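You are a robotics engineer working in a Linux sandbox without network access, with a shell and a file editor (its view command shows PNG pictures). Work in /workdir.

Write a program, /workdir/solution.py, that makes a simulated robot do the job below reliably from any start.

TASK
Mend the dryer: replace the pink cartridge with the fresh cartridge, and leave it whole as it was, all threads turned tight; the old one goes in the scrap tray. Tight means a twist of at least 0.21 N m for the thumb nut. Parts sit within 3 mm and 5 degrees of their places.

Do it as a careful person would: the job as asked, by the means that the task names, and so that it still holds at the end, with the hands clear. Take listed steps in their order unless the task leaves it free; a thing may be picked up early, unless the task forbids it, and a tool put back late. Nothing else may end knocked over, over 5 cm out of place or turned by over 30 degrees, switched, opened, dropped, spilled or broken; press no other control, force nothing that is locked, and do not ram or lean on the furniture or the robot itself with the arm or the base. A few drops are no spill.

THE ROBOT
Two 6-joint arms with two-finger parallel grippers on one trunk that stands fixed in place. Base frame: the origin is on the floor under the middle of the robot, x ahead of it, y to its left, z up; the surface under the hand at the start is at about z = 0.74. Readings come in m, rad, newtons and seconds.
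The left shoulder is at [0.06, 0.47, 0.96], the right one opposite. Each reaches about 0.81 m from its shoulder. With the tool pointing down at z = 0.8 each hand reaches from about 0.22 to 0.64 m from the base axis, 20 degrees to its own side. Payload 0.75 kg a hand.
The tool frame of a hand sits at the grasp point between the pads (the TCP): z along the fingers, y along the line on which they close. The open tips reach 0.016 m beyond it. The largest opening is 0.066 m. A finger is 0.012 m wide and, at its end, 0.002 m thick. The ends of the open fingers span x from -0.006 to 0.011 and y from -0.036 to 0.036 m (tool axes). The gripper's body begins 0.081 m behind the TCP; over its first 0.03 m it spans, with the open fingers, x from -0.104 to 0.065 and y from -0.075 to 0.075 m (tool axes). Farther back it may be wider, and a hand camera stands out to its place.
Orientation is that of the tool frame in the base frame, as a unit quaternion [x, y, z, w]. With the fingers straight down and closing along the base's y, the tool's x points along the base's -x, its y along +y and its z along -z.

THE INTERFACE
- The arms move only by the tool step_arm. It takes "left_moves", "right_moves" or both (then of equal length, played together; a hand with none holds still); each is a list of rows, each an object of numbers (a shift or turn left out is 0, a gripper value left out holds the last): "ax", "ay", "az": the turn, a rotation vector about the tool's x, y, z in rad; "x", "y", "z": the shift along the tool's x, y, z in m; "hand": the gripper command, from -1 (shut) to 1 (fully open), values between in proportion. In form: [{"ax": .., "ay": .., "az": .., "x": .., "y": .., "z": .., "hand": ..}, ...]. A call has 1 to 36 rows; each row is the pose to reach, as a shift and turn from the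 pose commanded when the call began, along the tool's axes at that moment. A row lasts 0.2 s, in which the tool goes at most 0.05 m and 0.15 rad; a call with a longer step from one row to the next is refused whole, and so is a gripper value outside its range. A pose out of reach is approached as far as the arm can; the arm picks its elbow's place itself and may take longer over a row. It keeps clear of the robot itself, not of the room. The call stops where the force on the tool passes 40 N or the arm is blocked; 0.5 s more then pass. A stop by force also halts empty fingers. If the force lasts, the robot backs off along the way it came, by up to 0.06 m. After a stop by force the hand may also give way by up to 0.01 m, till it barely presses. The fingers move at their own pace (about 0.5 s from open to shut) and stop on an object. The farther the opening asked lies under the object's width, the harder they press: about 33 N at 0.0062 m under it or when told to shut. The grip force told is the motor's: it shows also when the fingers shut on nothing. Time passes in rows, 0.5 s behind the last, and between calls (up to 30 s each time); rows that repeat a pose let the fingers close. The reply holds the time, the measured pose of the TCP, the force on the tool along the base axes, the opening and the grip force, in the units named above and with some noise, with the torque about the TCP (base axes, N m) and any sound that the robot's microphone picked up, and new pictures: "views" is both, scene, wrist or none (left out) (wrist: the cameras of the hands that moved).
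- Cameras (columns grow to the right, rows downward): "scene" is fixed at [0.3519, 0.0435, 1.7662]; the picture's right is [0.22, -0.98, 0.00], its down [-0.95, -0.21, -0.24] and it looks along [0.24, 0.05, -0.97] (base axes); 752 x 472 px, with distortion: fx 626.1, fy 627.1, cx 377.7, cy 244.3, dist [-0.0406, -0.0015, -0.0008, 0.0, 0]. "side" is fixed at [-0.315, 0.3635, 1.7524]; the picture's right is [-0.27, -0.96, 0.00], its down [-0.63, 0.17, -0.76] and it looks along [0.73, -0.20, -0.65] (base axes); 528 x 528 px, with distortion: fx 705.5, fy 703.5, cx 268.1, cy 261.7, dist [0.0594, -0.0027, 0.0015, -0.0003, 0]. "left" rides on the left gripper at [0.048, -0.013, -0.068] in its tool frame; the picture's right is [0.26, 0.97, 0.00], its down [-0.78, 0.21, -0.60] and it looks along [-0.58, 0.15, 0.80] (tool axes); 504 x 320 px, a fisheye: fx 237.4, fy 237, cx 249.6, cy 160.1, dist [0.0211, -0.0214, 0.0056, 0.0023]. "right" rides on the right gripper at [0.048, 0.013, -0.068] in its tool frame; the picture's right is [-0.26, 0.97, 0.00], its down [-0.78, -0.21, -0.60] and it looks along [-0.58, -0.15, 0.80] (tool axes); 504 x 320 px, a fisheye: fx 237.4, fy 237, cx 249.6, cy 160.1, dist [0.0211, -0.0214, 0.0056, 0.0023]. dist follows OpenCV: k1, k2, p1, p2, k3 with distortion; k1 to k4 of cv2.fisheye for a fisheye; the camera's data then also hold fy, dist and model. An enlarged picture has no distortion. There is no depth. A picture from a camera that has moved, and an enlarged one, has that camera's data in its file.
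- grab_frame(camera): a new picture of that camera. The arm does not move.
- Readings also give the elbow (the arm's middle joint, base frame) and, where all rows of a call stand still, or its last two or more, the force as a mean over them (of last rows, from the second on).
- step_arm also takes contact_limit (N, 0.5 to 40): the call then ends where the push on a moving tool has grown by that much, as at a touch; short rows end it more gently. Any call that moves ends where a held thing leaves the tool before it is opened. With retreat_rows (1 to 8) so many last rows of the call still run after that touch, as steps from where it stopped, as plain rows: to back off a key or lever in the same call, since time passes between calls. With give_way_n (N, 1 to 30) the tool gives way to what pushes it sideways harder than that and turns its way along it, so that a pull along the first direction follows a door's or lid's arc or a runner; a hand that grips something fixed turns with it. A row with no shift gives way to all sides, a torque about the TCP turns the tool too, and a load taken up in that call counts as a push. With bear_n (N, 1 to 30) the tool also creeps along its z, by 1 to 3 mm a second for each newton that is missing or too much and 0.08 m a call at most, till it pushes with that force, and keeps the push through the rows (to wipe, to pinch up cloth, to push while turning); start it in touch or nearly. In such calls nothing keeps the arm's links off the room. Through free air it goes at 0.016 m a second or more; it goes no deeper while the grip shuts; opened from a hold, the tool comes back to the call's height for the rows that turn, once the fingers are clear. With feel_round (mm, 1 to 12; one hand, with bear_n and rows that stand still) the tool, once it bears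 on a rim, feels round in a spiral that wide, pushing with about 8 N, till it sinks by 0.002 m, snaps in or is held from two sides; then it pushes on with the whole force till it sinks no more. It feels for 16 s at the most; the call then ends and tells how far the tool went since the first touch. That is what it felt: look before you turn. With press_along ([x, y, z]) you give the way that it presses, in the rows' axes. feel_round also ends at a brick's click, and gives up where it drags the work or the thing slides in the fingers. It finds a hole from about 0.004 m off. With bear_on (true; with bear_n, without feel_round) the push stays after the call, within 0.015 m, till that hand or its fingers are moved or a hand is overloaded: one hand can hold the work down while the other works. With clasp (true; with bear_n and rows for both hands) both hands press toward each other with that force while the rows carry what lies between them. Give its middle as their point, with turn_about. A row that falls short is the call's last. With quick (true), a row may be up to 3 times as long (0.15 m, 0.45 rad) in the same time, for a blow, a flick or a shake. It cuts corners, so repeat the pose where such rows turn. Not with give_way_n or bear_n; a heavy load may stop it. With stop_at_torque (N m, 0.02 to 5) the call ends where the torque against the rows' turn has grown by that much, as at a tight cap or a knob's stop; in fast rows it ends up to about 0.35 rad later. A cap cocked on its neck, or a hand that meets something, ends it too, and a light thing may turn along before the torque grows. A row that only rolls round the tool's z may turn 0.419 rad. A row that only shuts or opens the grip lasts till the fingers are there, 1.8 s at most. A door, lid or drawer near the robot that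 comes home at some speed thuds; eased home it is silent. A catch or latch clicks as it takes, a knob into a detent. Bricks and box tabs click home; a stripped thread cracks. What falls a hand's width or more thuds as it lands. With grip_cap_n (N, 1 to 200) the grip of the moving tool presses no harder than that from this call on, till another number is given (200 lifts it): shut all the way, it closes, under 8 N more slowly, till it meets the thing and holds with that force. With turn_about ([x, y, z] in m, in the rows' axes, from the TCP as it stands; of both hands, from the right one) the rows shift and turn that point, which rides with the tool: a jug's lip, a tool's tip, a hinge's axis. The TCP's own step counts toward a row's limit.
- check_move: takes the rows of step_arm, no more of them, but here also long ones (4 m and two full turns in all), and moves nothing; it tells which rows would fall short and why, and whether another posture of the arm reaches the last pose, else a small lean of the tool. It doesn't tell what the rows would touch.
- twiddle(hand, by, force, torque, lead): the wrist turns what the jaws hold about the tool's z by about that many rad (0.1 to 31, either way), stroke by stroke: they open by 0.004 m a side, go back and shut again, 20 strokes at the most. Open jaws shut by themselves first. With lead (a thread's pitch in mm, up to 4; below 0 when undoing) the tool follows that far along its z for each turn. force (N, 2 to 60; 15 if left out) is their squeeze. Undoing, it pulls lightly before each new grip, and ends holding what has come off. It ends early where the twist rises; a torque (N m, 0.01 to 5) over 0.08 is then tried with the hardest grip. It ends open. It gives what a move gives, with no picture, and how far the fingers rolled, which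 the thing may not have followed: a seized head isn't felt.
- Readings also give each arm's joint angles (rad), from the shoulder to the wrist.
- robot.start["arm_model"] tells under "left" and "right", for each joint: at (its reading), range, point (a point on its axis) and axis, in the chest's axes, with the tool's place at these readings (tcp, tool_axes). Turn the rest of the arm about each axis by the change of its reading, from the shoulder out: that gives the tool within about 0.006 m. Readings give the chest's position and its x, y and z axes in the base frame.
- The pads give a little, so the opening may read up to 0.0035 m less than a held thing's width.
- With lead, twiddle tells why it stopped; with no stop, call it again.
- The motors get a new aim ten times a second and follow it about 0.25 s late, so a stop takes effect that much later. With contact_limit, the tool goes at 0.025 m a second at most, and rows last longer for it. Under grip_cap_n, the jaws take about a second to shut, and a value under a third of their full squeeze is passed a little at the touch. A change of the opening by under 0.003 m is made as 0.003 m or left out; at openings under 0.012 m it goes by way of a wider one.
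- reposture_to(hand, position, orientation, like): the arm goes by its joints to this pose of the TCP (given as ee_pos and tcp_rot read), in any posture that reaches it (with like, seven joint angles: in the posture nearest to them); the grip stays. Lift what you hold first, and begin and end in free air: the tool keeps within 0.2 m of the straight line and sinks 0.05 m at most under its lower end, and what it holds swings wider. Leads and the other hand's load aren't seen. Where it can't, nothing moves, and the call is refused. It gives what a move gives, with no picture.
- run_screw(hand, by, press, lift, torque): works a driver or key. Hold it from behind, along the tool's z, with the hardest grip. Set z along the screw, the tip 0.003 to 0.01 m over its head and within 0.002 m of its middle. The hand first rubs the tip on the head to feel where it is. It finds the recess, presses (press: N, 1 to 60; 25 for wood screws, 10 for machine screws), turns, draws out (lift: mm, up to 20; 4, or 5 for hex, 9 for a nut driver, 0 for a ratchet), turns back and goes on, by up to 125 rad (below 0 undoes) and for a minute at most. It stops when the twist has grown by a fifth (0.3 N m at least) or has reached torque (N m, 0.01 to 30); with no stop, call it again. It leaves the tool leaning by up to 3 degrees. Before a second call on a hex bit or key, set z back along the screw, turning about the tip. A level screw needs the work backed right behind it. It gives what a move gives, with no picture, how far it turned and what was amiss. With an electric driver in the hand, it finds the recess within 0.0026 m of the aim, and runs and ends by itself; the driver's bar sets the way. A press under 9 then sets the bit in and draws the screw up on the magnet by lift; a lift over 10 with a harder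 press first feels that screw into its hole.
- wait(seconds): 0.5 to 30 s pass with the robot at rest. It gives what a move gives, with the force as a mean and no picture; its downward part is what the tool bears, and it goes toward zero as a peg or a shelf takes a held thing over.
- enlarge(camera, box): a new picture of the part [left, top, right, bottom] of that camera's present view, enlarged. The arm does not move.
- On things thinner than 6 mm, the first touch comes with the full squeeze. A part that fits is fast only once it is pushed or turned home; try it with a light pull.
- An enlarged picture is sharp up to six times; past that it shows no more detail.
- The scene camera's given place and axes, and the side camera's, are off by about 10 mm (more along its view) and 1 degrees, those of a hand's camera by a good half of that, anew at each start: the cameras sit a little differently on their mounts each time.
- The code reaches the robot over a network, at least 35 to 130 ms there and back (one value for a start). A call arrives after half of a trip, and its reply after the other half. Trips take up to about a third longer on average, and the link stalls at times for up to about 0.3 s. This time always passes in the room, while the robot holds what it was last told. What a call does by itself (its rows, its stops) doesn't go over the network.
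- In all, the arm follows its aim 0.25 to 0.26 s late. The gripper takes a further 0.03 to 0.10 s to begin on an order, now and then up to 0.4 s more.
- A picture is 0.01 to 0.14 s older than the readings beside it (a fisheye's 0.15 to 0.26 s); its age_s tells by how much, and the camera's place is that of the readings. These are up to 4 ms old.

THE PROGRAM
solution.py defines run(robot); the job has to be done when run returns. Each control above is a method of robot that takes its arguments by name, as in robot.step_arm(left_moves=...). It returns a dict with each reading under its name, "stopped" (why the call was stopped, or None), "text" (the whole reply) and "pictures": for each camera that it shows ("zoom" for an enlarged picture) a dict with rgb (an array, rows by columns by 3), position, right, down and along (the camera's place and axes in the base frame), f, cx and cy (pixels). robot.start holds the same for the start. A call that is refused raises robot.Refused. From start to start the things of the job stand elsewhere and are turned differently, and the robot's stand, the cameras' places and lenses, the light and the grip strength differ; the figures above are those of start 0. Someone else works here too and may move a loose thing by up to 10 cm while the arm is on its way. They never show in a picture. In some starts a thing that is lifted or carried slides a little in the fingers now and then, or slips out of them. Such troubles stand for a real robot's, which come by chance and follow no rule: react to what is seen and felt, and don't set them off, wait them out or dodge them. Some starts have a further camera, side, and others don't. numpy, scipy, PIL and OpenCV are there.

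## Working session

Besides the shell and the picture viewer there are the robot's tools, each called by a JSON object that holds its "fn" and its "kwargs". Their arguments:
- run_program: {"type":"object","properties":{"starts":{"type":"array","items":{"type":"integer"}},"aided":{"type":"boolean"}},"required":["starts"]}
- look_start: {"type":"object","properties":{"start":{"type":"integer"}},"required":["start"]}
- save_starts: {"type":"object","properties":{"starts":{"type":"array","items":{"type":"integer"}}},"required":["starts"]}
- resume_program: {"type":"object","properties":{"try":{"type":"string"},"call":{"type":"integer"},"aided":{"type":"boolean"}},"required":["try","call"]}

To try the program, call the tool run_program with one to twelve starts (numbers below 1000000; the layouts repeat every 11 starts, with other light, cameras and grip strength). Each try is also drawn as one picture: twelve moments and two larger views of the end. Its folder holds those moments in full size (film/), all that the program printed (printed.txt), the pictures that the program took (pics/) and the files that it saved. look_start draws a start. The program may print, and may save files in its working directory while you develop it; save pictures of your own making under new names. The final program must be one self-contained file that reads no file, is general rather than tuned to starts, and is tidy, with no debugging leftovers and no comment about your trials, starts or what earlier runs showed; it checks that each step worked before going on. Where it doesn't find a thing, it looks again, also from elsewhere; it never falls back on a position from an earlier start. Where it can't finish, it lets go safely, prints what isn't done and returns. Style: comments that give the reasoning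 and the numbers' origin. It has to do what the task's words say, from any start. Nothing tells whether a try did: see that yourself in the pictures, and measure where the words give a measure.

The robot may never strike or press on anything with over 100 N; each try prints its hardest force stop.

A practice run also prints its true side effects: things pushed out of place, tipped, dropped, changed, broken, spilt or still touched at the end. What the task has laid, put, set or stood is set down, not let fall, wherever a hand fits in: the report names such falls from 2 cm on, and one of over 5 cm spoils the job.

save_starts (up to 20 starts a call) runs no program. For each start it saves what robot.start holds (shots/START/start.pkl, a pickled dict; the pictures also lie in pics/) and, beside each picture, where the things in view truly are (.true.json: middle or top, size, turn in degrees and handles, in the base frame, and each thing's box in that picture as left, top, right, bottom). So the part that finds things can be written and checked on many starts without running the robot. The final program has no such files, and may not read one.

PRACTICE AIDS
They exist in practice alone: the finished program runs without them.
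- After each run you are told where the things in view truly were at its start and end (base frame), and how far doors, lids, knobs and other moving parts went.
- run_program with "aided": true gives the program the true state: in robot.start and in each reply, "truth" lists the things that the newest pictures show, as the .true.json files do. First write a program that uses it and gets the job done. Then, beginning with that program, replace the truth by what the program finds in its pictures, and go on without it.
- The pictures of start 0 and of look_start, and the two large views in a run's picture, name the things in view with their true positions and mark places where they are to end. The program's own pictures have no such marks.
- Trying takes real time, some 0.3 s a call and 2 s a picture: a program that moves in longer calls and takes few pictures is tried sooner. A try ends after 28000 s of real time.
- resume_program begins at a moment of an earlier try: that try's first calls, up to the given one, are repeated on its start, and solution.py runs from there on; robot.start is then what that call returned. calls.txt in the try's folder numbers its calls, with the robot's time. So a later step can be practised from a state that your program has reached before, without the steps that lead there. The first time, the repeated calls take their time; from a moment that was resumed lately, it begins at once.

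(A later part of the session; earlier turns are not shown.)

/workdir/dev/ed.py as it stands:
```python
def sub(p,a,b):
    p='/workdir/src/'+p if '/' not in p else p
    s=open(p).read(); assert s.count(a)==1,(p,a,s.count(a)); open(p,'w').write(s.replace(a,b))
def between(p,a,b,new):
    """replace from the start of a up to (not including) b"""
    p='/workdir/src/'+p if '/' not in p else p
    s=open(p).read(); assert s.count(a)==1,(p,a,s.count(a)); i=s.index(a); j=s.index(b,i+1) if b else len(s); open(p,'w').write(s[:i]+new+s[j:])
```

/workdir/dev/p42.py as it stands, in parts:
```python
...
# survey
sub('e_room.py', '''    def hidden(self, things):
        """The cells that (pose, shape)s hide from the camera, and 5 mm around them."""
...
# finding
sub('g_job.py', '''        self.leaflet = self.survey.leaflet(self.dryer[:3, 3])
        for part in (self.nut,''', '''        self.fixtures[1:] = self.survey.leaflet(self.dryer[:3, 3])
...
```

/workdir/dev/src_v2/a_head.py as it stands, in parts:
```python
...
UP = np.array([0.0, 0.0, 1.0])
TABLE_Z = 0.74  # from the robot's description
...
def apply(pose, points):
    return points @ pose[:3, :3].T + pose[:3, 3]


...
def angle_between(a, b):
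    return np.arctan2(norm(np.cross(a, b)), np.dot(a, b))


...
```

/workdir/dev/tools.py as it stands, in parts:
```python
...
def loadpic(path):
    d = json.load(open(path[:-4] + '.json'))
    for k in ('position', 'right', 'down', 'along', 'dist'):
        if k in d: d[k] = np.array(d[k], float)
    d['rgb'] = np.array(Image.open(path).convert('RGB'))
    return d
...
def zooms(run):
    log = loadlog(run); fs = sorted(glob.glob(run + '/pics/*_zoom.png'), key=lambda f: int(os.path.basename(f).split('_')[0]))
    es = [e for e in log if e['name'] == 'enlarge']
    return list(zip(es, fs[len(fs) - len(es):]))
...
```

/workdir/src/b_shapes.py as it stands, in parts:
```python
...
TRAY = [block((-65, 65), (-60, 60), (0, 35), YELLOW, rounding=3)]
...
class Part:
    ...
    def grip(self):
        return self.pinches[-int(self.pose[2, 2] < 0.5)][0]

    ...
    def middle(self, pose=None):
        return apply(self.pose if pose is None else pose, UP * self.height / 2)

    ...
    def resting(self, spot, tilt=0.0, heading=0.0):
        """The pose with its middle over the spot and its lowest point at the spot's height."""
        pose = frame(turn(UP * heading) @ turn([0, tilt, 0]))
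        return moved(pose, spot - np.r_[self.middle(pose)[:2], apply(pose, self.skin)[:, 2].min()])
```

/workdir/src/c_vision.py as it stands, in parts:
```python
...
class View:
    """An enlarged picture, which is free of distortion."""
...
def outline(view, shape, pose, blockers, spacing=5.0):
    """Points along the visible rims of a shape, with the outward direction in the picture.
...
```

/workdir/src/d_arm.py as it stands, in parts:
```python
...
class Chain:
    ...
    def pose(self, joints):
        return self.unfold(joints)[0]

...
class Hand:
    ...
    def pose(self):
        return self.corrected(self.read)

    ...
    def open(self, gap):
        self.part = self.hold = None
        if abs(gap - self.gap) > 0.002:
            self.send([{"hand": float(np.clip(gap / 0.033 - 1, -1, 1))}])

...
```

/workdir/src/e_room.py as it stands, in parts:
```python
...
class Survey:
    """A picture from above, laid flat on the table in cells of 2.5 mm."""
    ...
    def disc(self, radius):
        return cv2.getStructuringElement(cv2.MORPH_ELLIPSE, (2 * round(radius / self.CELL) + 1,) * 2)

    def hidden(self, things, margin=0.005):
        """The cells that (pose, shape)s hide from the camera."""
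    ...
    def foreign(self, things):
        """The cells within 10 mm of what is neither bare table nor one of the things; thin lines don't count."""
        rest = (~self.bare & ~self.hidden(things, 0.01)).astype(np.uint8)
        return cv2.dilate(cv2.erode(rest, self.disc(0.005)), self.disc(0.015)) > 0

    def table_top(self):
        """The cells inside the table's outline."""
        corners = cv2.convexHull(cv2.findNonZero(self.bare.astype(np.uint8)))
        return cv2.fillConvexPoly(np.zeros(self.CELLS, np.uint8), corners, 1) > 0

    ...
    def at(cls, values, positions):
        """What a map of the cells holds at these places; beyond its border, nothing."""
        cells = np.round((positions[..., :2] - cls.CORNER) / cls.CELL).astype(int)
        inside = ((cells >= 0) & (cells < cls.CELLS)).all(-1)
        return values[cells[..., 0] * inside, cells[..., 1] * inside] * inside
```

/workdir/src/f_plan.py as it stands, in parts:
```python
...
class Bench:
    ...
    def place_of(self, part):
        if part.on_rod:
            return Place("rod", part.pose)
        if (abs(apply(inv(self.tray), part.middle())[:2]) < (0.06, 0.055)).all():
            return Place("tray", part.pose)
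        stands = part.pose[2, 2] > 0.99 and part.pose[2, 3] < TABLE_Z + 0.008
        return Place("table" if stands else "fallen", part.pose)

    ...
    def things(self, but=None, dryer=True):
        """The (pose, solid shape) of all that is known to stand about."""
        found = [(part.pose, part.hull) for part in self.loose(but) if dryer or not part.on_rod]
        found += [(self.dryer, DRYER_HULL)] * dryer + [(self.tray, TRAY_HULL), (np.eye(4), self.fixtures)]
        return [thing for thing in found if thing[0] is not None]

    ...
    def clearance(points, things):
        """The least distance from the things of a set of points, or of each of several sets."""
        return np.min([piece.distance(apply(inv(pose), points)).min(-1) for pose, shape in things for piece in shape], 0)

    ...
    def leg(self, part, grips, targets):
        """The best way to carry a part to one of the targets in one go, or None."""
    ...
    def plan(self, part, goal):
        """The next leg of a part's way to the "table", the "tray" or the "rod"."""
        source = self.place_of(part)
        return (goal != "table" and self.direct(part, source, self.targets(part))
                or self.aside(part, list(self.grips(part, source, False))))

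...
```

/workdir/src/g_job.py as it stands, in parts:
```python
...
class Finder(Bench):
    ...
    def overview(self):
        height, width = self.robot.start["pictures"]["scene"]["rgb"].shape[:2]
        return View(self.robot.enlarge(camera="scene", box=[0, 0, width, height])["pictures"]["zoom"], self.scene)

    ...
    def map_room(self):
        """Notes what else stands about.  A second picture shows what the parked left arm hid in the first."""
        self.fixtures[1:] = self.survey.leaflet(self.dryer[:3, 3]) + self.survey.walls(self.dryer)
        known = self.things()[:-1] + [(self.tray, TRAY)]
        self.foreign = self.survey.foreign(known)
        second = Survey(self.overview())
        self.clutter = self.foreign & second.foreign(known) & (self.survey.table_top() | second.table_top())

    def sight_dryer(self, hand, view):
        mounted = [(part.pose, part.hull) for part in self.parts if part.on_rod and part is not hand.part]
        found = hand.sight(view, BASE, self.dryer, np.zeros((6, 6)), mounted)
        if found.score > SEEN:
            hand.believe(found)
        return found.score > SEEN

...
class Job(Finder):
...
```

View /workdir/pics/m.png

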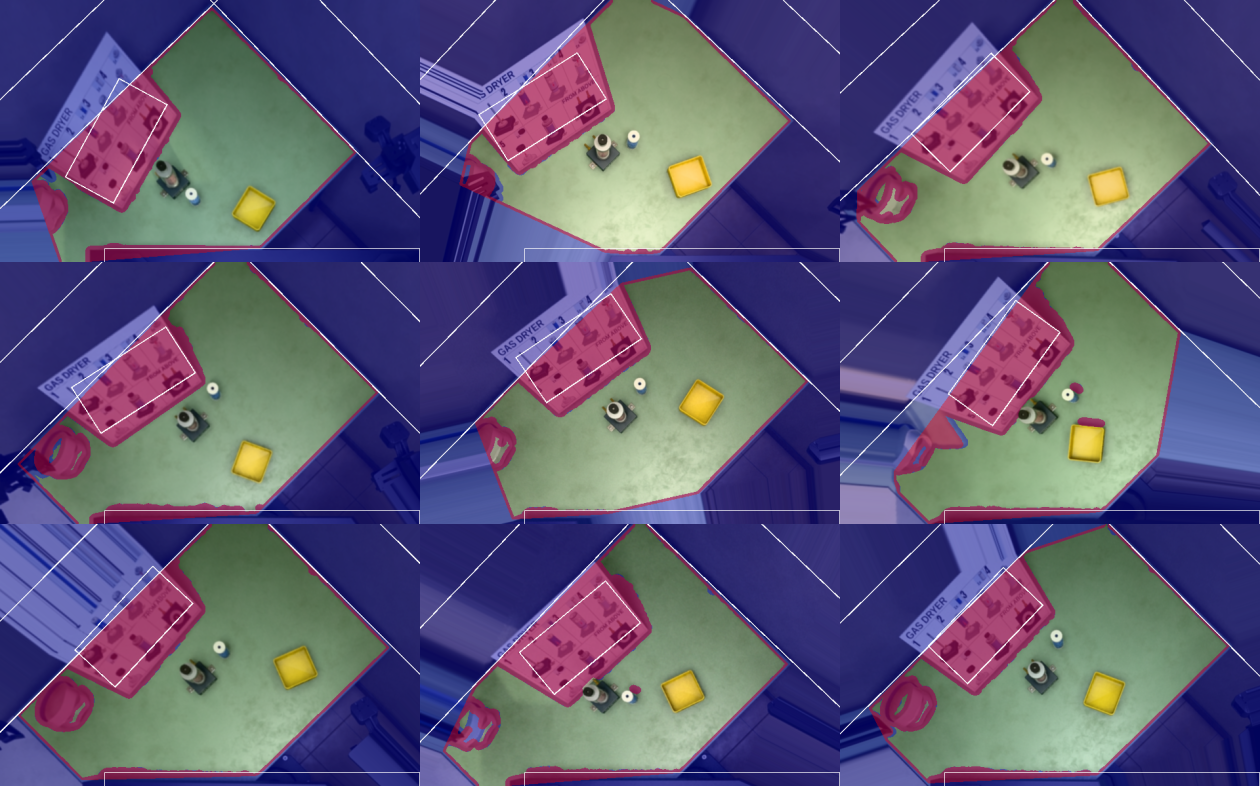

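```bash
cd /workdir/dev && cat > p43.py <<'EOF'
from ed import *
sub('e_room.py', '''        """The cells within 10 mm of what is neither bare table nor one of the things; thin lines don't count."""
        rest = (~self.bare & ~self.hidden(things, 0.01)).astype(np.uint8)''', '''        """The cells within 10 mm of what is not bare table, a thin line, or one of the things with its shadow."""
        rest = (~self.bare & ~self.hidden(things, 0.035)).astype(np.uint8)''')
sub('e_room.py', '''        """The cells inside the table's outline."""
        corners = cv2.convexHull(cv2.findNonZero(self.bare.astype(np.uint8)))
        return cv2.fillConvexPoly(np.zeros(self.CELLS, np.uint8), corners, 1) > 0''', '''        """The cells well inside the table's outline."""
        corners = cv2.convexHull(cv2.findNonZero(self.bare.astype(np.uint8)))
        return cv2.erode(cv2.fillConvexPoly(np.zeros(self.CELLS, np.uint8), corners, 1), self.disc(0.015)) > 0''')
between('g_job.py', "        known = self.things()[:-1] + [(self.tray, TRAY)]", "    def sight_dryer(", '''        known, second = self.things() + [(self.tray, TRAY)], Survey(self.overview())
        self.foreign = self.survey.foreign([thing for thing in known if thing[1] is not self.fixtures])
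        self.clutter = self.survey.foreign(known) & second.foreign(known) & (self.survey.table_top() | second.table_top())

''')
EOF
python3 p43.py && cat > st.py <<'EOF'
from lib import *
def load(run, k=0):
    r='/workdir/runs/'+run; st=pickle.load(open(sorted(glob.glob(r+'/state_*.pkl'),key=lambda f:int(f.split('_')[-1][:-4]))[k],'rb'))
    class R: start=st['start']
    j=Job(R); j.survey=Survey(View(pickle.load(open(r+'/survey.pkl','rb')))); j.dryer,j.tray=st['dryer'],st['tray']
    s0=pickle.load(open(sorted(glob.glob(r+'/state_*.pkl'),key=lambda f:int(f.split('_')[-1][:-4]))[0],'rb'))
    for p,v in zip(j.parts,s0['parts']): p.pose,p.on_rod=v[:2]
    Z=[f for e,f in zooms(r) if e['kw']['camera']=='scene']
    j.overview=lambda: View(loadpic(Z[1]),j.survey.view.pose); j.map_room()
    for p,v in zip(j.parts,st['parts']): p.pose,p.on_rod=v[:2]
    for h,d in zip(j.hands,st['hands']): h.__dict__.update(d)
    return j
def go(j,part,goal):
    s=''; t=time.time()
    for k in range(6):
        if j.place_of(part).kind==goal: break
        try: leg=j.plan(part,goal)
        except Trouble as e: s+=' FAIL'; break
        part.pose=leg.place.pose; part.on_rod=leg.place.kind=='rod'; tilt=np.degrees(angle_between(part.pose[:3,2],UP))
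        s+=' %s%.0f c%.1f %s%s;'%(leg.grip.hand.side[0],np.degrees(leg.grip.lean),leg.cost,leg.place.kind if leg.place.kind!='fallen' else '%.0fdeg'%tilt,'' if part.on_rod else str((part.pose[:2,3]*100).round().astype(int)))
        if leg.place.kind=='fallen':
            rest=0 if tilt<80 else min(part.rests,key=lambda r:abs(r-np.radians(tilt))); part.pose=part.resting(np.r_[part.middle()[:2],TABLE_Z],rest,np.arctan2(part.pose[1,2],part.pose[0,2]))
    return s+' %.0fs'%(time.time()-t)
RUNS='021_start0 021_start1 021_start2 025_start3 021_start4 021_start5 021_start6 025_start7 025_start8 025_start9 025_start10'.split()
if __name__=='__main__':
  for i in map(int,sys.argv[1:]):
    j=load(RUNS[i]); print(i,*[part.name[:3]+go(j,part,goal) for part,goal in ((j.nut,'table'),(j.lid,'table'),(j.jacket,'table'),(j.pink,'tray'),(j.fresh,'rod'))],flush=True)
EOF
export OMP_NUM_THREADS=1 OPENBLAS_NUM_THREADS=1; (python3 st.py 0 1 2 3 4 > /tmp/a.txt 2>&1 & python3 st.py 5 6 7 8 9 10 > /tmp/b.txt 2>&1; wait); cat /tmp/a.txt /tmp/b.txt
```

```text
0 nut l0 c1.3 table[52 38]; 1s lid l0 c1.7 table[42 18]; 4s jac l5 c1.9 table[40 32]; 4s pin l5 c4.0 table[42  4]; r25 c2.0 tray[61 -7]; 11s fre l45 c4.3 table[46  6]; l5 c0.2 rod; 6s
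1 nut l0 c1.6 table[42 34]; 2s lid l0 c2.2 table[36 22]; 2s jac l5 c2.8 table[36 46]; 3s pin l0 c0.1 tray[46  6]; 0s fre l25 c5.5 table[34 -6]; l5 c0.2 rod; 10s
2 nut l0 c1.5 table[40 24]; 1s lid l0 c1.4 table[50 38]; 2s jac l5 c2.0 table[42 10]; 4s pin l10 c3.7 table[40 -4]; r15 c1.3 tray[ 59 -13]; 10s fre l45 c4.7 table[36 38]; l5 c0.2 rod; 5s
3 nut l0 c1.6 table[60 28]; 1s lid l0 c2.2 table[36 44]; 2s jac l0 c2.3 table[54 16]; 1s pin l0 c0.1 tray[35  3]; 0s fre l0 c0.2 rod; 1s
4 nut l0 c1.5 table[38 42]; 2s lid l0 c2.1 table[36 24]; 3s jac l0 c2.3 table[38 56]; 2s pin l10 c2.1 tray[49  1]; 1s fre l0 c0.1 rod; 0s
5 nut l0 c1.4 table[50 36]; 2s lid l5 c1.7 table[40 28]; 3s jac l5 c2.2 table[44 16]; 4s pin l10 c2.3 tray[48  1]; 1s fre l55 c6.0 table[38 42]; l5 c0.2 rod; 5s
6 nut l0 c1.2 table[36 24]; 2s lid l0 c1.5 table[36 38]; 2s jac l0 c2.2 table[36 10]; 2s pin l0 c3.8 table[48 14]; l25 c2.1 tray[50 -2]; 6s fre l10 c0.7 rod; 0s
7 nut l0 c1.3 table[50 44]; 1s lid l0 c1.7 table[38 38]; 2s jac l0 c1.8 table[36 24]; 1s pin l10 c1.5 tray[45 -1]; 0s fre l10 c0.4 rod; 0s
8 nut l0 c1.6 table[38 32]; 1s lid l0 c2.2 table[36 46]; 2s jac l0 c3.0 table[40 60]; 1s pin l0 c0.2 tray[40  6]; 0s fre l25 c3.7 table[52 14]; l0 c0.2 rod; 4s
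9 nut l0 c1.5 table[44 44]; 1s lid l0 c1.9 table[36 24]; 3s jac l0 c1.9 table[34 36]; 2s pin l10 c1.5 tray[42 -1]; 1s fre l0 c0.1 rod; 0s
10 nut l0 c1.3 table[46 40]; 1s lid l0 c1.6 table[38 30]; 3s jac l0 c2.3 table[36 48]; 1s pin l0 c0.1 tray[38  4]; 0s fre l15 c3.1 table[52 14]; l0 c0.1 rod; 3s
```

```bash
cd /workdir/dev && cat > t43.py <<'EOF'
from st import *
def case(seed):
    rng=np.random.default_rng(seed); i=seed%11; k=int(rng.integers(8)); j=load(RUNS[i],k)
    part,goal=((j.nut,'table'),(j.lid,'table'),(j.jacket,'table'),(j.pink,'tray'),(j.fresh,'rod'),(j.jacket,'rod'),(j.lid,'rod'),(j.nut,'rod'))[k]
    part.on_rod=False; tilt=rng.choice(part.rests[1:])
    while True:
        spot=j.dryer[:3,3]+np.r_[rng.normal(size=2)*.13+(-.05,-.03),0]; h=rng.uniform(0,6.28); part.pose=part.resting(spot,tilt,h)
        gap=j.clearance(apply(part.pose,part.skin),j.things(part))
        if gap>0 and j.place_of(part).kind=='fallen' and Survey.at(j.survey.table_top(),spot) and not Survey.at(j.clutter,spot): break
    return j,part,goal,'%d L%d %s %.0f %s h%.0f gap %.0f reach %.2f %.2f:'%(seed,i,part.name[:3],np.degrees(tilt),(spot[:2]*100).round().astype(int),np.degrees(h),gap*1e3,*[norm((spot-x.chain.shoulder)[:2]) for x in j.hands])
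if __name__=='__main__':
  for seed in eval(sys.argv[1]):
    j,part,goal,s=case(seed); print(s,go(j,part,goal),flush=True)
EOF
export OMP_NUM_THREADS=1 OPENBLAS_NUM_THREADS=1; (timeout 560 python3 t43.py "range(0,40)" > /tmp/a.txt 2>&1 & timeout 560 python3 t43.py "range(40,80)" > /tmp/b.txt 2>&1; wait); cat /tmp/a.txt /tmp/b.txt | wc -l; cat /tmp/a.txt /tmp/b.txt | grep "FAIL\|c[1-9][0-9]\.\|Error" | cut -c1-170
```

```text
44
0 L0 lid 180 [49 29] h6 gap 5 reach 0.47 0.87:  l-122 c10.3 72deg[36 37]; l0 c0.0 rod; 2s
2 L2 lid 136 [44 15] h33 gap 53 reach 0.50 0.72:  l-122 c10.1 72deg[41  9]; l0 c0.0 rod; 2s
3 L3 lid 136 [34 28] h172 gap 44 reach 0.34 0.80:  l130 c11.5 72deg[53 15]; l0 c0.0 rod; 1s
6 L6 pin 90 [67 -6] h135 gap 41 reach 0.81 0.73:  FAIL 1s
8 L8 jac 90 [30  6] h284 gap 14 reach 0.47 0.58:  FAIL 1s
IndexError: list index out of range
40 L7 fre 90 [37 17] h21 gap 15 reach 0.43 0.71:  FAIL 1s
43 L10 fre 90 [56 15] h302 gap 9 reach 0.59 0.80:  l90 c3.2 90deg[48 14]; l-48 c10.7 table[42 20]; l0 c0.0 rod; 7s
46 L2 fre 90 [66 17] h224 gap 36 reach 0.68 0.88:  FAIL 0s
47 L3 nut 180 [34 28] h64 gap 15 reach 0.34 0.80:  FAIL 1s
49 L5 nut 90 [69 23] h224 gap 25 reach 0.67 0.94:  FAIL 0s
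50 L6 lid 180 [37 35] h350 gap 25 reach 0.33 0.88:  l-130 c10.9 136deg[36 37]; l-105 c4.3 72deg[36 37]; l0 c0.3 rod; 7s
52 L8 nut 180 [49  9] h341 gap 12 reach 0.58 0.71:  FAIL 1s
IndexError: list index out of range
```

```bash
cd /workdir && ls -la && ls src dev && wc -l src/*.py && cat dev/mk.sh
```

```text
total 140
drwxr-xr-x  9 agent agent  4096 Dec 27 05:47 .
drwxr-xr-x 22 root  root   4096 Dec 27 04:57 ..
drwxr-xr-x  2 agent agent  4096 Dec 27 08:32 __pycache__
drwxr-xr-x  4 agent agent  4096 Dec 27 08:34 dev
drwxr-xr-x  2 agent agent  4096 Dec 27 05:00 pics
drwxr-xr-x 50 agent agent  4096 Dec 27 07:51 runs
drwxr-xr-x 22 agent agent  4096 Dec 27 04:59 shots
-rw-r--r--  1 agent agent 99071 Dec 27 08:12 solution.py
drwxr-xr-x  2 agent agent  4096 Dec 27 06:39 src
drwxr-xr-x  3 agent agent  4096 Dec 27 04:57 start0
dev:
base.py
bundle.py
cal.py
cart.pkl
drop.py
e1.py
e10.py
e11.pkl
e11.py
e12.pkl
e12.py
e13.py
e2.py
e3.py
e4.py
e5.py
e6.py
e7.py
e8.py
e9.py
ed.py
fing.pkl
fit0.py
foot.py
hand0.py
held.pkl
jack.pkl
jl.py
joint.py
joints.pkl
kin.py
lib.py
lid.pkl
m.py
mk.sh
mos.py
nut.pkl
o.py
o1.txt
o2.txt
p40.py
p41.py
p42.py
p43.py
r.py
rec.py
replay.py
roll.pkl
src_v1
src_v2
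st.py
t1.py
t10.py
t11.py
t12.py
t13.py
t14.py
t15.py
t16.py
t17.py
t18.py
t19.py
t2.py
t20.py
t21.py
t22.py
t23.py
t24.py
t3.py
t30.py
t31.py
t32.py
t33.py
t34.py
t35.py
t36.py
t37.py
t38.py
t39.py
t4.py
t41.py
t42.py
t43.py
t5.py
t6.py
t7.py
t8.py
t9.py
tools.py

src:
a_head.py
b_shapes.py
c_vision.py
d_arm.py
e_room.py
f_plan.py
g_job.py
   94 src/a_head.py
  140 src/b_shapes.py
  142 src/c_vision.py
  284 src/d_arm.py
  137 src/e_room.py
  320 src/f_plan.py
  571 src/g_job.py
 1688 total
#!/bin/sh
# mk.sh [extra.py]: development build;  mk.sh final: the clean program
cd /workdir; if [ "$1" = final ]; then cat src/[a-z]_*.py > solution.py; else cat src/[a-z]_*.py dev/foot.py ${1:+dev/$1} > solution.py; fi; python3 -m py_compile solution.py
```

```bash
cd /workdir && cat src/a_head.py src/b_shapes.py src/c_vision.py
```

```text
"""Change the cartridge of the gas dryer.

Nut, lid and jacket come off the dryer's rod and are stood on free table; the pink
cartridge goes to the tray, the fresh one onto the rod, and the rest back on.

The arm's readings are millimetres and degrees off, far more than the play of the
parts on the rod.  So each grip and each fit is aimed with the hand's own camera:
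the outline of a known shape is laid over the picture, and that tells where the
thing lies as seen from the fingers.  Lengths are in m and angles in rad, except
that shapes are written in mm.
"""
import itertools
from collections import namedtuple

import cv2
import numpy as np
from numpy.linalg import inv, norm
from scipy.spatial import ConvexHull
from scipy.spatial.transform import Rotation

UP = np.array([0.0, 0.0, 1.0])
TABLE_Z = 0.74  # from the robot's description


class Trouble(Exception):
    """A step did not work out; the text says which."""


# ---------------------------------------------------------------- poses

def frame(rotation=None, position=(0, 0, 0)):
    pose = np.eye(4)
    if rotation is not None:
        pose[:3, :3] = rotation
    pose[:3, 3] = position
    return pose


def turn(vector):
    return cv2.Rodrigues(np.asarray(vector, float))[0]


def turn_vector(rotation):
    return Rotation.from_matrix(rotation).as_rotvec()


def twist(step):
    """The pose for six numbers: a shift and a rotation vector."""
    return frame(turn(step[3:]), step[:3])


def untwist(pose):
    return np.r_[pose[:3, 3], turn_vector(pose[:3, :3])]


def apply(pose, points):
    return points @ pose[:3, :3].T + pose[:3, 3]


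def moved(pose, shift):
    return frame(pose[:3, :3], pose[:3, 3] + shift)


def standing(position, yaw=0.0):
    return frame(turn(UP * yaw), position)


def carry_over(pose):
    """The matrix that takes a small twist from the frame at pose to the outer frame."""
    rotation = pose[:3, :3]
    lever = np.cross(pose[:3, 3], rotation.T).T
    return np.block([[rotation, lever], [np.zeros((3, 3)), rotation]])


def spread(*deviations):
    return np.diag(np.square(deviations))


def angle_between(a, b):
    return np.arctan2(norm(np.cross(a, b)), np.dot(a, b))


def swing(a, b):
    """The least rotation that takes the direction a to b."""
    axis = np.cross(a, b)
    return turn(axis / max(norm(axis), 1e-9) * angle_between(a, b))


def carried(pose, before, after):
    """A pose moved along with a round part, whose turn about its own axis does not matter."""
    rotation = swing(before[:3, 2], after[:3, 2])
    return frame(rotation @ pose[:3, :3], after[:3, 3] + rotation @ (pose[:3, 3] - before[:3, 3]))


# ---------------------------------------------------------------- shapes

# An ink tells how the inside of a piece differs from what lies around it, as weights
# of red, green and blue.  ANY takes each change of colour, as bare metal and glass need.
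ANY, DARK, YELLOW = (0, 0, 0), (-0.33, -0.33, -0.33), (0.5, 0, -0.5)


class Piece:
    """A convex solid or a flat face, given in mm.  With no ink, it is not looked for."""

    def __init__(self, points, ink=None, clear=False):
        self.points = np.asarray(points, float) / 1000
        self.ink = ink
        flat = np.linalg.matrix_rank(self.points - self.points[0], 1e-6) < 3
        self.faces = None if flat else np.unique(ConvexHull(self.points).equations.round(7), axis=0)
        self.opaque = not flat and not clear
        self.cut = np.zeros(len(self.points), bool)  # corners where the real thing goes on

    def hides(self, points, eye, slack):
        """Which points lie behind this piece, shrunk by slack, as seen from the eye."""
        outside = self.faces[:, :3] @ eye + self.faces[:, 3] + slack
        closing = (points - eye) @ self.faces[:, :3].T
        with np.errstate(divide="ignore", invalid="ignore"):
            at = -outside / closing
        enters = np.where(closing < 0, at, 0).max(1).clip(0)
        leaves = np.where(closing > 0, at, 1).min(1).clip(max=1)
        return enters < leaves

    def distance(self, points):
        return (points @ self.faces[:, :3].T + self.faces[:, 3]).max(-1)

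    def raised(self, height, inked=True):
        return Piece((self.points + UP * height) * 1000, self.ink if inked else None, not self.opaque)


def lathe(profile, ink=None, sides=24, clear=False):
    """A round piece about z, from (radius, height) pairs; a single pair makes a disc."""
    angles = np.arange(sides) * 2 * np.pi / sides
    return Piece([(r * np.cos(a), r * np.sin(a), z) for r, z in profile for a in angles], ink, clear)


def block(xs, ys, zs, ink=None, rounding=0.0):
    corners = np.array(list(itertools.product(xs, ys, zs)), float)
    ways = np.array([w for w in itertools.product((-1, 0, 1), repeat=3) if any(w)], float)
    ways /= norm(ways, axis=1)[:, None]
    points = [corner + rounding * (way - out) for corner, out in zip(corners, np.sign(corners - corners.mean(0)))
              for way in ways if (way * out >= 0).all()]
    return Piece(np.unique(points, axis=0), ink)


def fingers(gap, whole=False):
    """The fingers in the tool frame: their last 26 mm, which are plain wedges and were
    measured in the hand camera's picture, or a hull that holds them up to the body."""
    root = ([(x, y, -75) for x in (-26, 26) for y in (6, 40)] if whole
            else [(x, y, -10) for x in (-10.8, 13.3) for y in (2.7, 13.3)])
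    wedge = np.array([(x, y, 16) for x in (-1.7, 8.3) for y in (0, 1.6)] + root) + (0, gap * 500, 0)
    pair = [Piece(wedge * (1, side, 1), DARK) for side in (1, -1)]
    for finger in pair:
        finger.cut[4:] = True
    return pair


# All shapes stand on z = 0.  Their sizes were measured in enlarged pictures.
NUT = [lathe([(7, 0), (7, 3)]), lathe([(16, 3), (16, 16)], DARK, sides=12),
       lathe([(16, 16)], ANY, sides=12), lathe([(4.25, 16)], ANY)]
NUT_UNDERSIDE = [lathe([(7, 0)], ANY), lathe([(4.25, 0)], ANY), lathe([(16, 3)], ANY, sides=12)]
LID = [lathe([(23, 0), (24.5, 2), (24.5, 6)]), lathe([(29, 6), (29, 12), (28, 14.5)], ANY),
       lathe([(28, 14.5)], ANY), lathe([(14, 14.5), (14, 28)], ANY), lathe([(14, 28)], ANY),
       lathe([(4.5, 28)], ANY)]
LID_UNDERSIDE = [lathe([(23, 0)], ANY), lathe([(4.5, 0)], ANY), lathe([(29, 6)], ANY)]
JACKET = [lathe([(27.8, 0), (27.8, 90)], ANY, clear=True), lathe([(27.8, 90)], ANY), lathe([(24.9, 90)], ANY)]
JACKET_UNDERSIDE = [lathe([(27.8, 0)], ANY), lathe([(24.9, 0)], ANY)]
CARTRIDGE = [lathe([(20.4, 0), (20.4, 7)], ANY), lathe([(20, 7), (20, 68)], ANY),
             lathe([(20.4, 68), (20.4, 75)], ANY), lathe([(20.4, 75)], ANY), lathe([(5.75, 75)], ANY)]
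CARTRIDGE_UNDERSIDE = [lathe([(20.4, 0)], ANY), lathe([(5.75, 0)], ANY)]
BASE = [block((-44.8, 44.8), (-44.8, 44.8), (0, 24), DARK, rounding=2.7),
        block((44, 66.1), (-11.2, 11.2), (3.2,), ANY), block((-66.1, -44), (-11.2, 11.2), (3.2,), ANY),
        lathe([(24.3, 24), (24.3, 28.4), (22.5, 31)]), lathe([(22.5, 31)], ANY),
        lathe([(4, 31), (4, 144.2), (3, 146)], ANY), lathe([(3, 146)], ANY)]
DRYER_HULL = [block((-45, 45), (-45, 45), (0, 24)), block((-66, 66), (-11, 11), (0, 7)),  # base and tabs
              block((-29, 29), (45, 76), (0, 19)),                                        # nozzles
              lathe([(24.3, 24), (24.3, 31)]), lathe([(4, 31), (4, 146)])]
NOZZLE_TIPS = np.array([(-0.022, 0.065, 0), (0.022, 0.065, 0)])
TRAY = [block((-65, 65), (-60, 60), (0, 35), YELLOW, rounding=3)]
TRAY_HULL = [wall for side in (1, -1) for wall in (block((61 * side, 65 * side), (-60, 60), (0, 35)),
                                                   block((-65, 65), (56 * side, 60 * side), (0, 35)))]
ROD_TOP, TRAY_FLOOR = 0.146, 0.004

# How far a part may be from where it is believed to be: shifts and turns about its middle, base axes.
SEEN_CLOSE = spread(0.002, 0.002, 0.001, 0.005, 0.005, 0.03)
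SEEN_FROM_AFAR = spread(0.008, 0.008, 0.001, 0.005, 0.005, 0.08)
ON_THE_ROD = spread(0.0012, 0.0012, 0.004, 0.015, 0.015, 0.03)
LEANING = spread(0.008, 0.008, 0.006, 0.15, 0.15, 0.15)


class Part:
    """A loose, round part.  seat is the height of its foot on the dryer; pinches tell at what height
    of it the fingers take it and how wide it is there, upright and fallen.  rests are the tilts in which
    it can lie on a table, stages those in which it may be let go on its way back to upright."""

    def __init__(self, name, shape, underside, seat, pinches, rests=(0, 90), stages=(90,)):
        self.name, self.upper, self.underside, self.seat, self.pinches = name, shape, underside, seat, pinches
        self.rests, self.stages, self.either_end = np.radians(rests), np.radians(stages), max(rests) < 180
        self.hull = [Piece(piece.points * 1000) for piece in shape if piece.faces is not None]
        self.skin = np.vstack([piece.points for piece in self.hull])
        self.radius, self.height = norm(self.skin[:, :2], axis=1).max(), self.skin[:, 2].max()
        self.pose, self.doubt = None, SEEN_FROM_AFAR  # in the base frame, as last seen
        self.on_rod = self.lost = False
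        self.unproven = []  # poses that a search has given and no close look has borne out

    def shape(self, pose=None):
        return self.upper + self.underside * int((self.pose if pose is None else pose)[2, 2] < 0.5)

    @property
    def grip(self):
        return self.pinches[-int(self.pose[2, 2] < 0.5)][0]

    @property
    def width(self):
        return self.pinches[-int(self.pose[2, 2] < 0.5)][1]

    def middle(self, pose=None):
        return apply(self.pose if pose is None else pose, UP * self.height / 2)

    def misses(self, pose):
        """How often a search has given this pose in vain."""
        return sum(norm(self.middle(pose) - self.middle(wrong)) < 0.015 and
                   (abs if self.either_end else float)(pose[:3, 2] @ wrong[:3, 2]) > 0.9 for wrong in self.unproven)

    def own_doubt(self, pose, doubt):
        """A doubt in the part's own frame, with the turn about its axis left open."""
        into = carry_over(inv(pose) @ frame(None, self.middle(pose)))
        return into @ doubt @ into.T + spread(0, 0, 0, 0, 0, 0.5)

    def resting(self, spot, tilt=0.0, heading=0.0):
        """The pose with its middle over the spot and its lowest point at the spot's height."""
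        pose = frame(turn(UP * heading) @ turn([0, tilt, 0]))
        return moved(pose, spot - np.r_[self.middle(pose)[:2], apply(pose, self.skin)[:, 2].min()])


# ---------------------------------------------------------------- laying a shape over a picture

Outline = namedtuple("Outline", "points normals inks")
Fit = namedtuple("Fit", "pose spread score")  # pose: of the shape in the camera's frame
SEEN = 0.28  # the least score that counts as found: true fits get 0.35 to 0.7, a bare table under 0.1


class View:
    """An enlarged picture, which is free of distortion."""

    def __init__(self, picture, pose=None):
        self.rgb = picture["rgb"].astype(np.float32)
        self.size = np.array(self.rgb.shape[1::-1])
        self.f, self.centre = picture["f"], np.array([picture["cx"], picture["cy"]])
        axes = np.column_stack([picture["right"], picture["down"], picture["along"]])
        self.pose = frame(Rotation.from_matrix(axes).as_matrix(), picture["position"]) if pose is None else pose
        # Divided by the brightness around it, an edge counts the same in light and shade;
        # the 30 grey levels keep the grain of black areas from counting as edges.
        light = cv2.GaussianBlur(self.rgb.mean(2), (0, 0), 25)[..., None] + 30
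        self.sharp = cv2.GaussianBlur(self.rgb, (0, 0), 0.8) / light
        self.soft = cv2.GaussianBlur(self.sharp, (0, 0), 2.0)

    def project(self, points):
        return self.f * points[..., :2] / points[..., 2:] + self.centre

    def ray(self, pixels):
        flat = (np.asarray(pixels, float) - self.centre) / self.f
        return np.concatenate([flat, np.ones_like(flat[..., :1])], -1)


def sample(image, pixels):
    pixels = pixels.astype(np.float32)
    return cv2.remap(image, pixels[..., 0], pixels[..., 1], cv2.INTER_LINEAR, borderMode=cv2.BORDER_REPLICATE)


def outline(view, shape, pose, blockers, spacing=5.0):
    """Points along the visible rims of a shape, with the outward direction in the picture.
    Blockers are (pose, shape) pairs, in the camera's frame too, that may stand in front."""
    found = [np.zeros((0, 8))]
    for piece in shape:
        corners = apply(pose, piece.points)
        if piece.ink is None or corners[:, 2].min() < 0.01:
            continue
        if piece.faces is None and abs(corners[0] @ pose[:3, 2]) < 0.2 * norm(corners[0]):
            continue  # seen edge on, a face only repeats the solid's outline
        pixels = view.project(corners)
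        first = cv2.convexHull(pixels.astype(np.float32), returnPoints=False)[:, 0]
        second = np.roll(first, -1)
        sides = pixels[second] - pixels[first]
        ends = np.r_[0, np.cumsum(norm(sides, axis=1))]
        along = np.arange(spacing / 2, ends[-1], spacing)
        side = np.searchsorted(ends, along) - 1
        a, b, length = first[side], second[side], np.diff(ends)[side]
        share = (along - ends[side]) / length
        share = share * corners[a, 2] / (share * corners[a, 2] + (1 - share) * corners[b, 2])
        points = piece.points[a] + share[:, None] * (piece.points[b] - piece.points[a])
        at = view.project(apply(pose, points))
        seen = ((at > 3) & (at < view.size - 4)).all(1) & ~(piece.cut[a] & piece.cut[b])
        normals = np.c_[sides[side, 1], -sides[side, 0]] / length[:, None]
        found.append(np.c_[points, normals, np.tile(piece.ink, (len(points), 1))][seen])
    found = np.vstack(found)
    # A shape's own pieces are shrunk so as not to hide their rims; others are grown for safety.
    for where, pieces, slack in [(pose, shape, 0.0003)] + [(*blocker, -0.001) for blocker in blockers]:
        to_blocker = inv(where)
        for piece in pieces:
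            if piece.opaque:
                found = found[~piece.hides(apply(to_blocker @ pose, found[:, :3]), to_blocker[:3, 3], slack)]
    return Outline(found[:, :3], found[:, 3:5], found[:, 5:])


def contrast(inside, outside, inks):
    step = inside - outside
    inked = np.einsum("ijk,ik->ij", step, inks).clip(0)
    return np.where(inks.any(1)[:, None], inked, np.sqrt(np.einsum("ijk,ijk->ij", step, step)) / 1.5)


def edges_across(view, pixels, rim, reach):
    """For each point of a rim, the four best edges within reach px: offset and merit (0 to 1)."""
    offsets = np.arange(-reach - 1, reach + 1.01, 0.5)
    across = pixels[:, None] + rim.normals[:, None] * offsets[:, None]
    tangent = (rim.normals[:, ::-1] * (-1, 1))[:, None]
    colours = sum(sample(view.sharp, across + tangent * k) for k in (-1.5, 0, 1.5)) / 3
    strength = contrast(colours[:, :-2], colours[:, 2:], rim.inks)
    before, here, after = strength[:, :-2], strength[:, 1:-1], strength[:, 2:]
    # A step of 5 % counts half: that is about twice the grain.
    merit = ((here >= after) & (here > before)) * here**2 / (here**2 + 0.05**2) * (1 + np.tanh(here / 0.3)) / 2
    peak = offsets[2:-2] + 0.25 * ((before - after) / np.minimum(before - 2 * here + after, -1e-6)).clip(-1, 1)
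    best = np.argsort(-merit, axis=1)[:, :4]
    return np.take_along_axis(peak, best, 1), np.take_along_axis(merit, best, 1)


def slide(view, shape, pose, blockers, reach):
    """Slides the outline over the picture by up to reach px: the best (merit, pose)."""
    rim = outline(view, shape, pose, blockers, 7.0)
    if len(rim.points) < 12:
        return 0.0, pose
    rim = Outline(*(values[::len(values) // 120 + 1] for values in rim))
    pixels = view.project(apply(pose, rim.points))
    shifts = np.array(list(itertools.product(np.arange(-reach, reach + 1, 3.0), repeat=2)))
    at, out = pixels[:, None] + shifts, rim.normals[:, None] * 2.5
    merit = np.tanh(contrast(sample(view.soft, at - out), sample(view.soft, at + out), rim.inks) / 0.15).mean(0)
    middle = pixels.mean(0)
    return merit.max(), frame(swing(view.ray(middle), view.ray(middle + shifts[merit.argmax()]))) @ pose


def snap(view, shape, pose, blockers, expected, doubt):
    """Draws the outline onto the picture's edges, from 8 px off down to less than one.
    The expected pose and its covariance settle whatever the edges leave open."""
    stiffness = inv(doubt)
    for width in (8, 4, 2, 1, 0.7):
        rim = outline(view, shape, pose, blockers)
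        if len(rim.points) < 15:
            return Fit(pose, doubt, 0.0)
        points = apply(pose, rim.points)
        offsets, merit = edges_across(view, view.project(points), rim, 3 * width + 2)
        pull = np.c_[rim.normals, -(rim.normals * points[:, :2]).sum(1) / points[:, 2]] * view.f / points[:, 2:]
        pull = pull @ pose[:3, :3]
        slope = np.c_[pull, np.cross(rim.points, pull)]
        astray, step = untwist(inv(expected) @ pose), np.zeros(6)
        for narrowing in np.linspace(1.3, 0.8, 6):
            like = merit * np.exp(-0.5 * ((offsets - (slope @ step)[:, None]) / (width * narrowing))**2)
            weight = like / (like.sum(1, keepdims=True) + 0.1) / (1 + width**2 / 2)
            firmness = slope.T @ (slope * weight.sum(1)[:, None]) + stiffness
            step = np.linalg.solve(firmness, slope.T @ (weight * offsets).sum(1) - stiffness @ astray)
        pose = pose @ twist(step)
    support = (merit * np.exp(-0.5 * (offsets - (slope @ step)[:, None])**2)).max(1)
    astray += step
    # The score is the share of the outline that lies on edges, less a little for straying
    # and a lot for straying by more than four deviations.
    strayed = astray @ stiffness @ astray
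    return Fit(pose, inv(firmness), support.sum() / (len(support) + 5) - 0.004 * strayed - 0.015 * max(0, strayed - 16))


def match(view, shape, expected, doubt, blockers=(), tries=8, reach=30):
    """The best fit from the expected pose and from poses scattered around it."""
    scatter = np.random.default_rng(0).normal(size=(tries, 6)) @ np.linalg.cholesky(doubt).T
    starts = [expected] + [expected @ twist(step) for step in scatter]
    slid = sorted((slide(view, shape, start, blockers, reach) for start in starts), key=lambda s: -s[0])
    starts = [expected] + [pose for _, pose in slid[:5]]
    return max((snap(view, shape, start, blockers, expected, doubt) for start in starts), key=lambda f: f.score)
```

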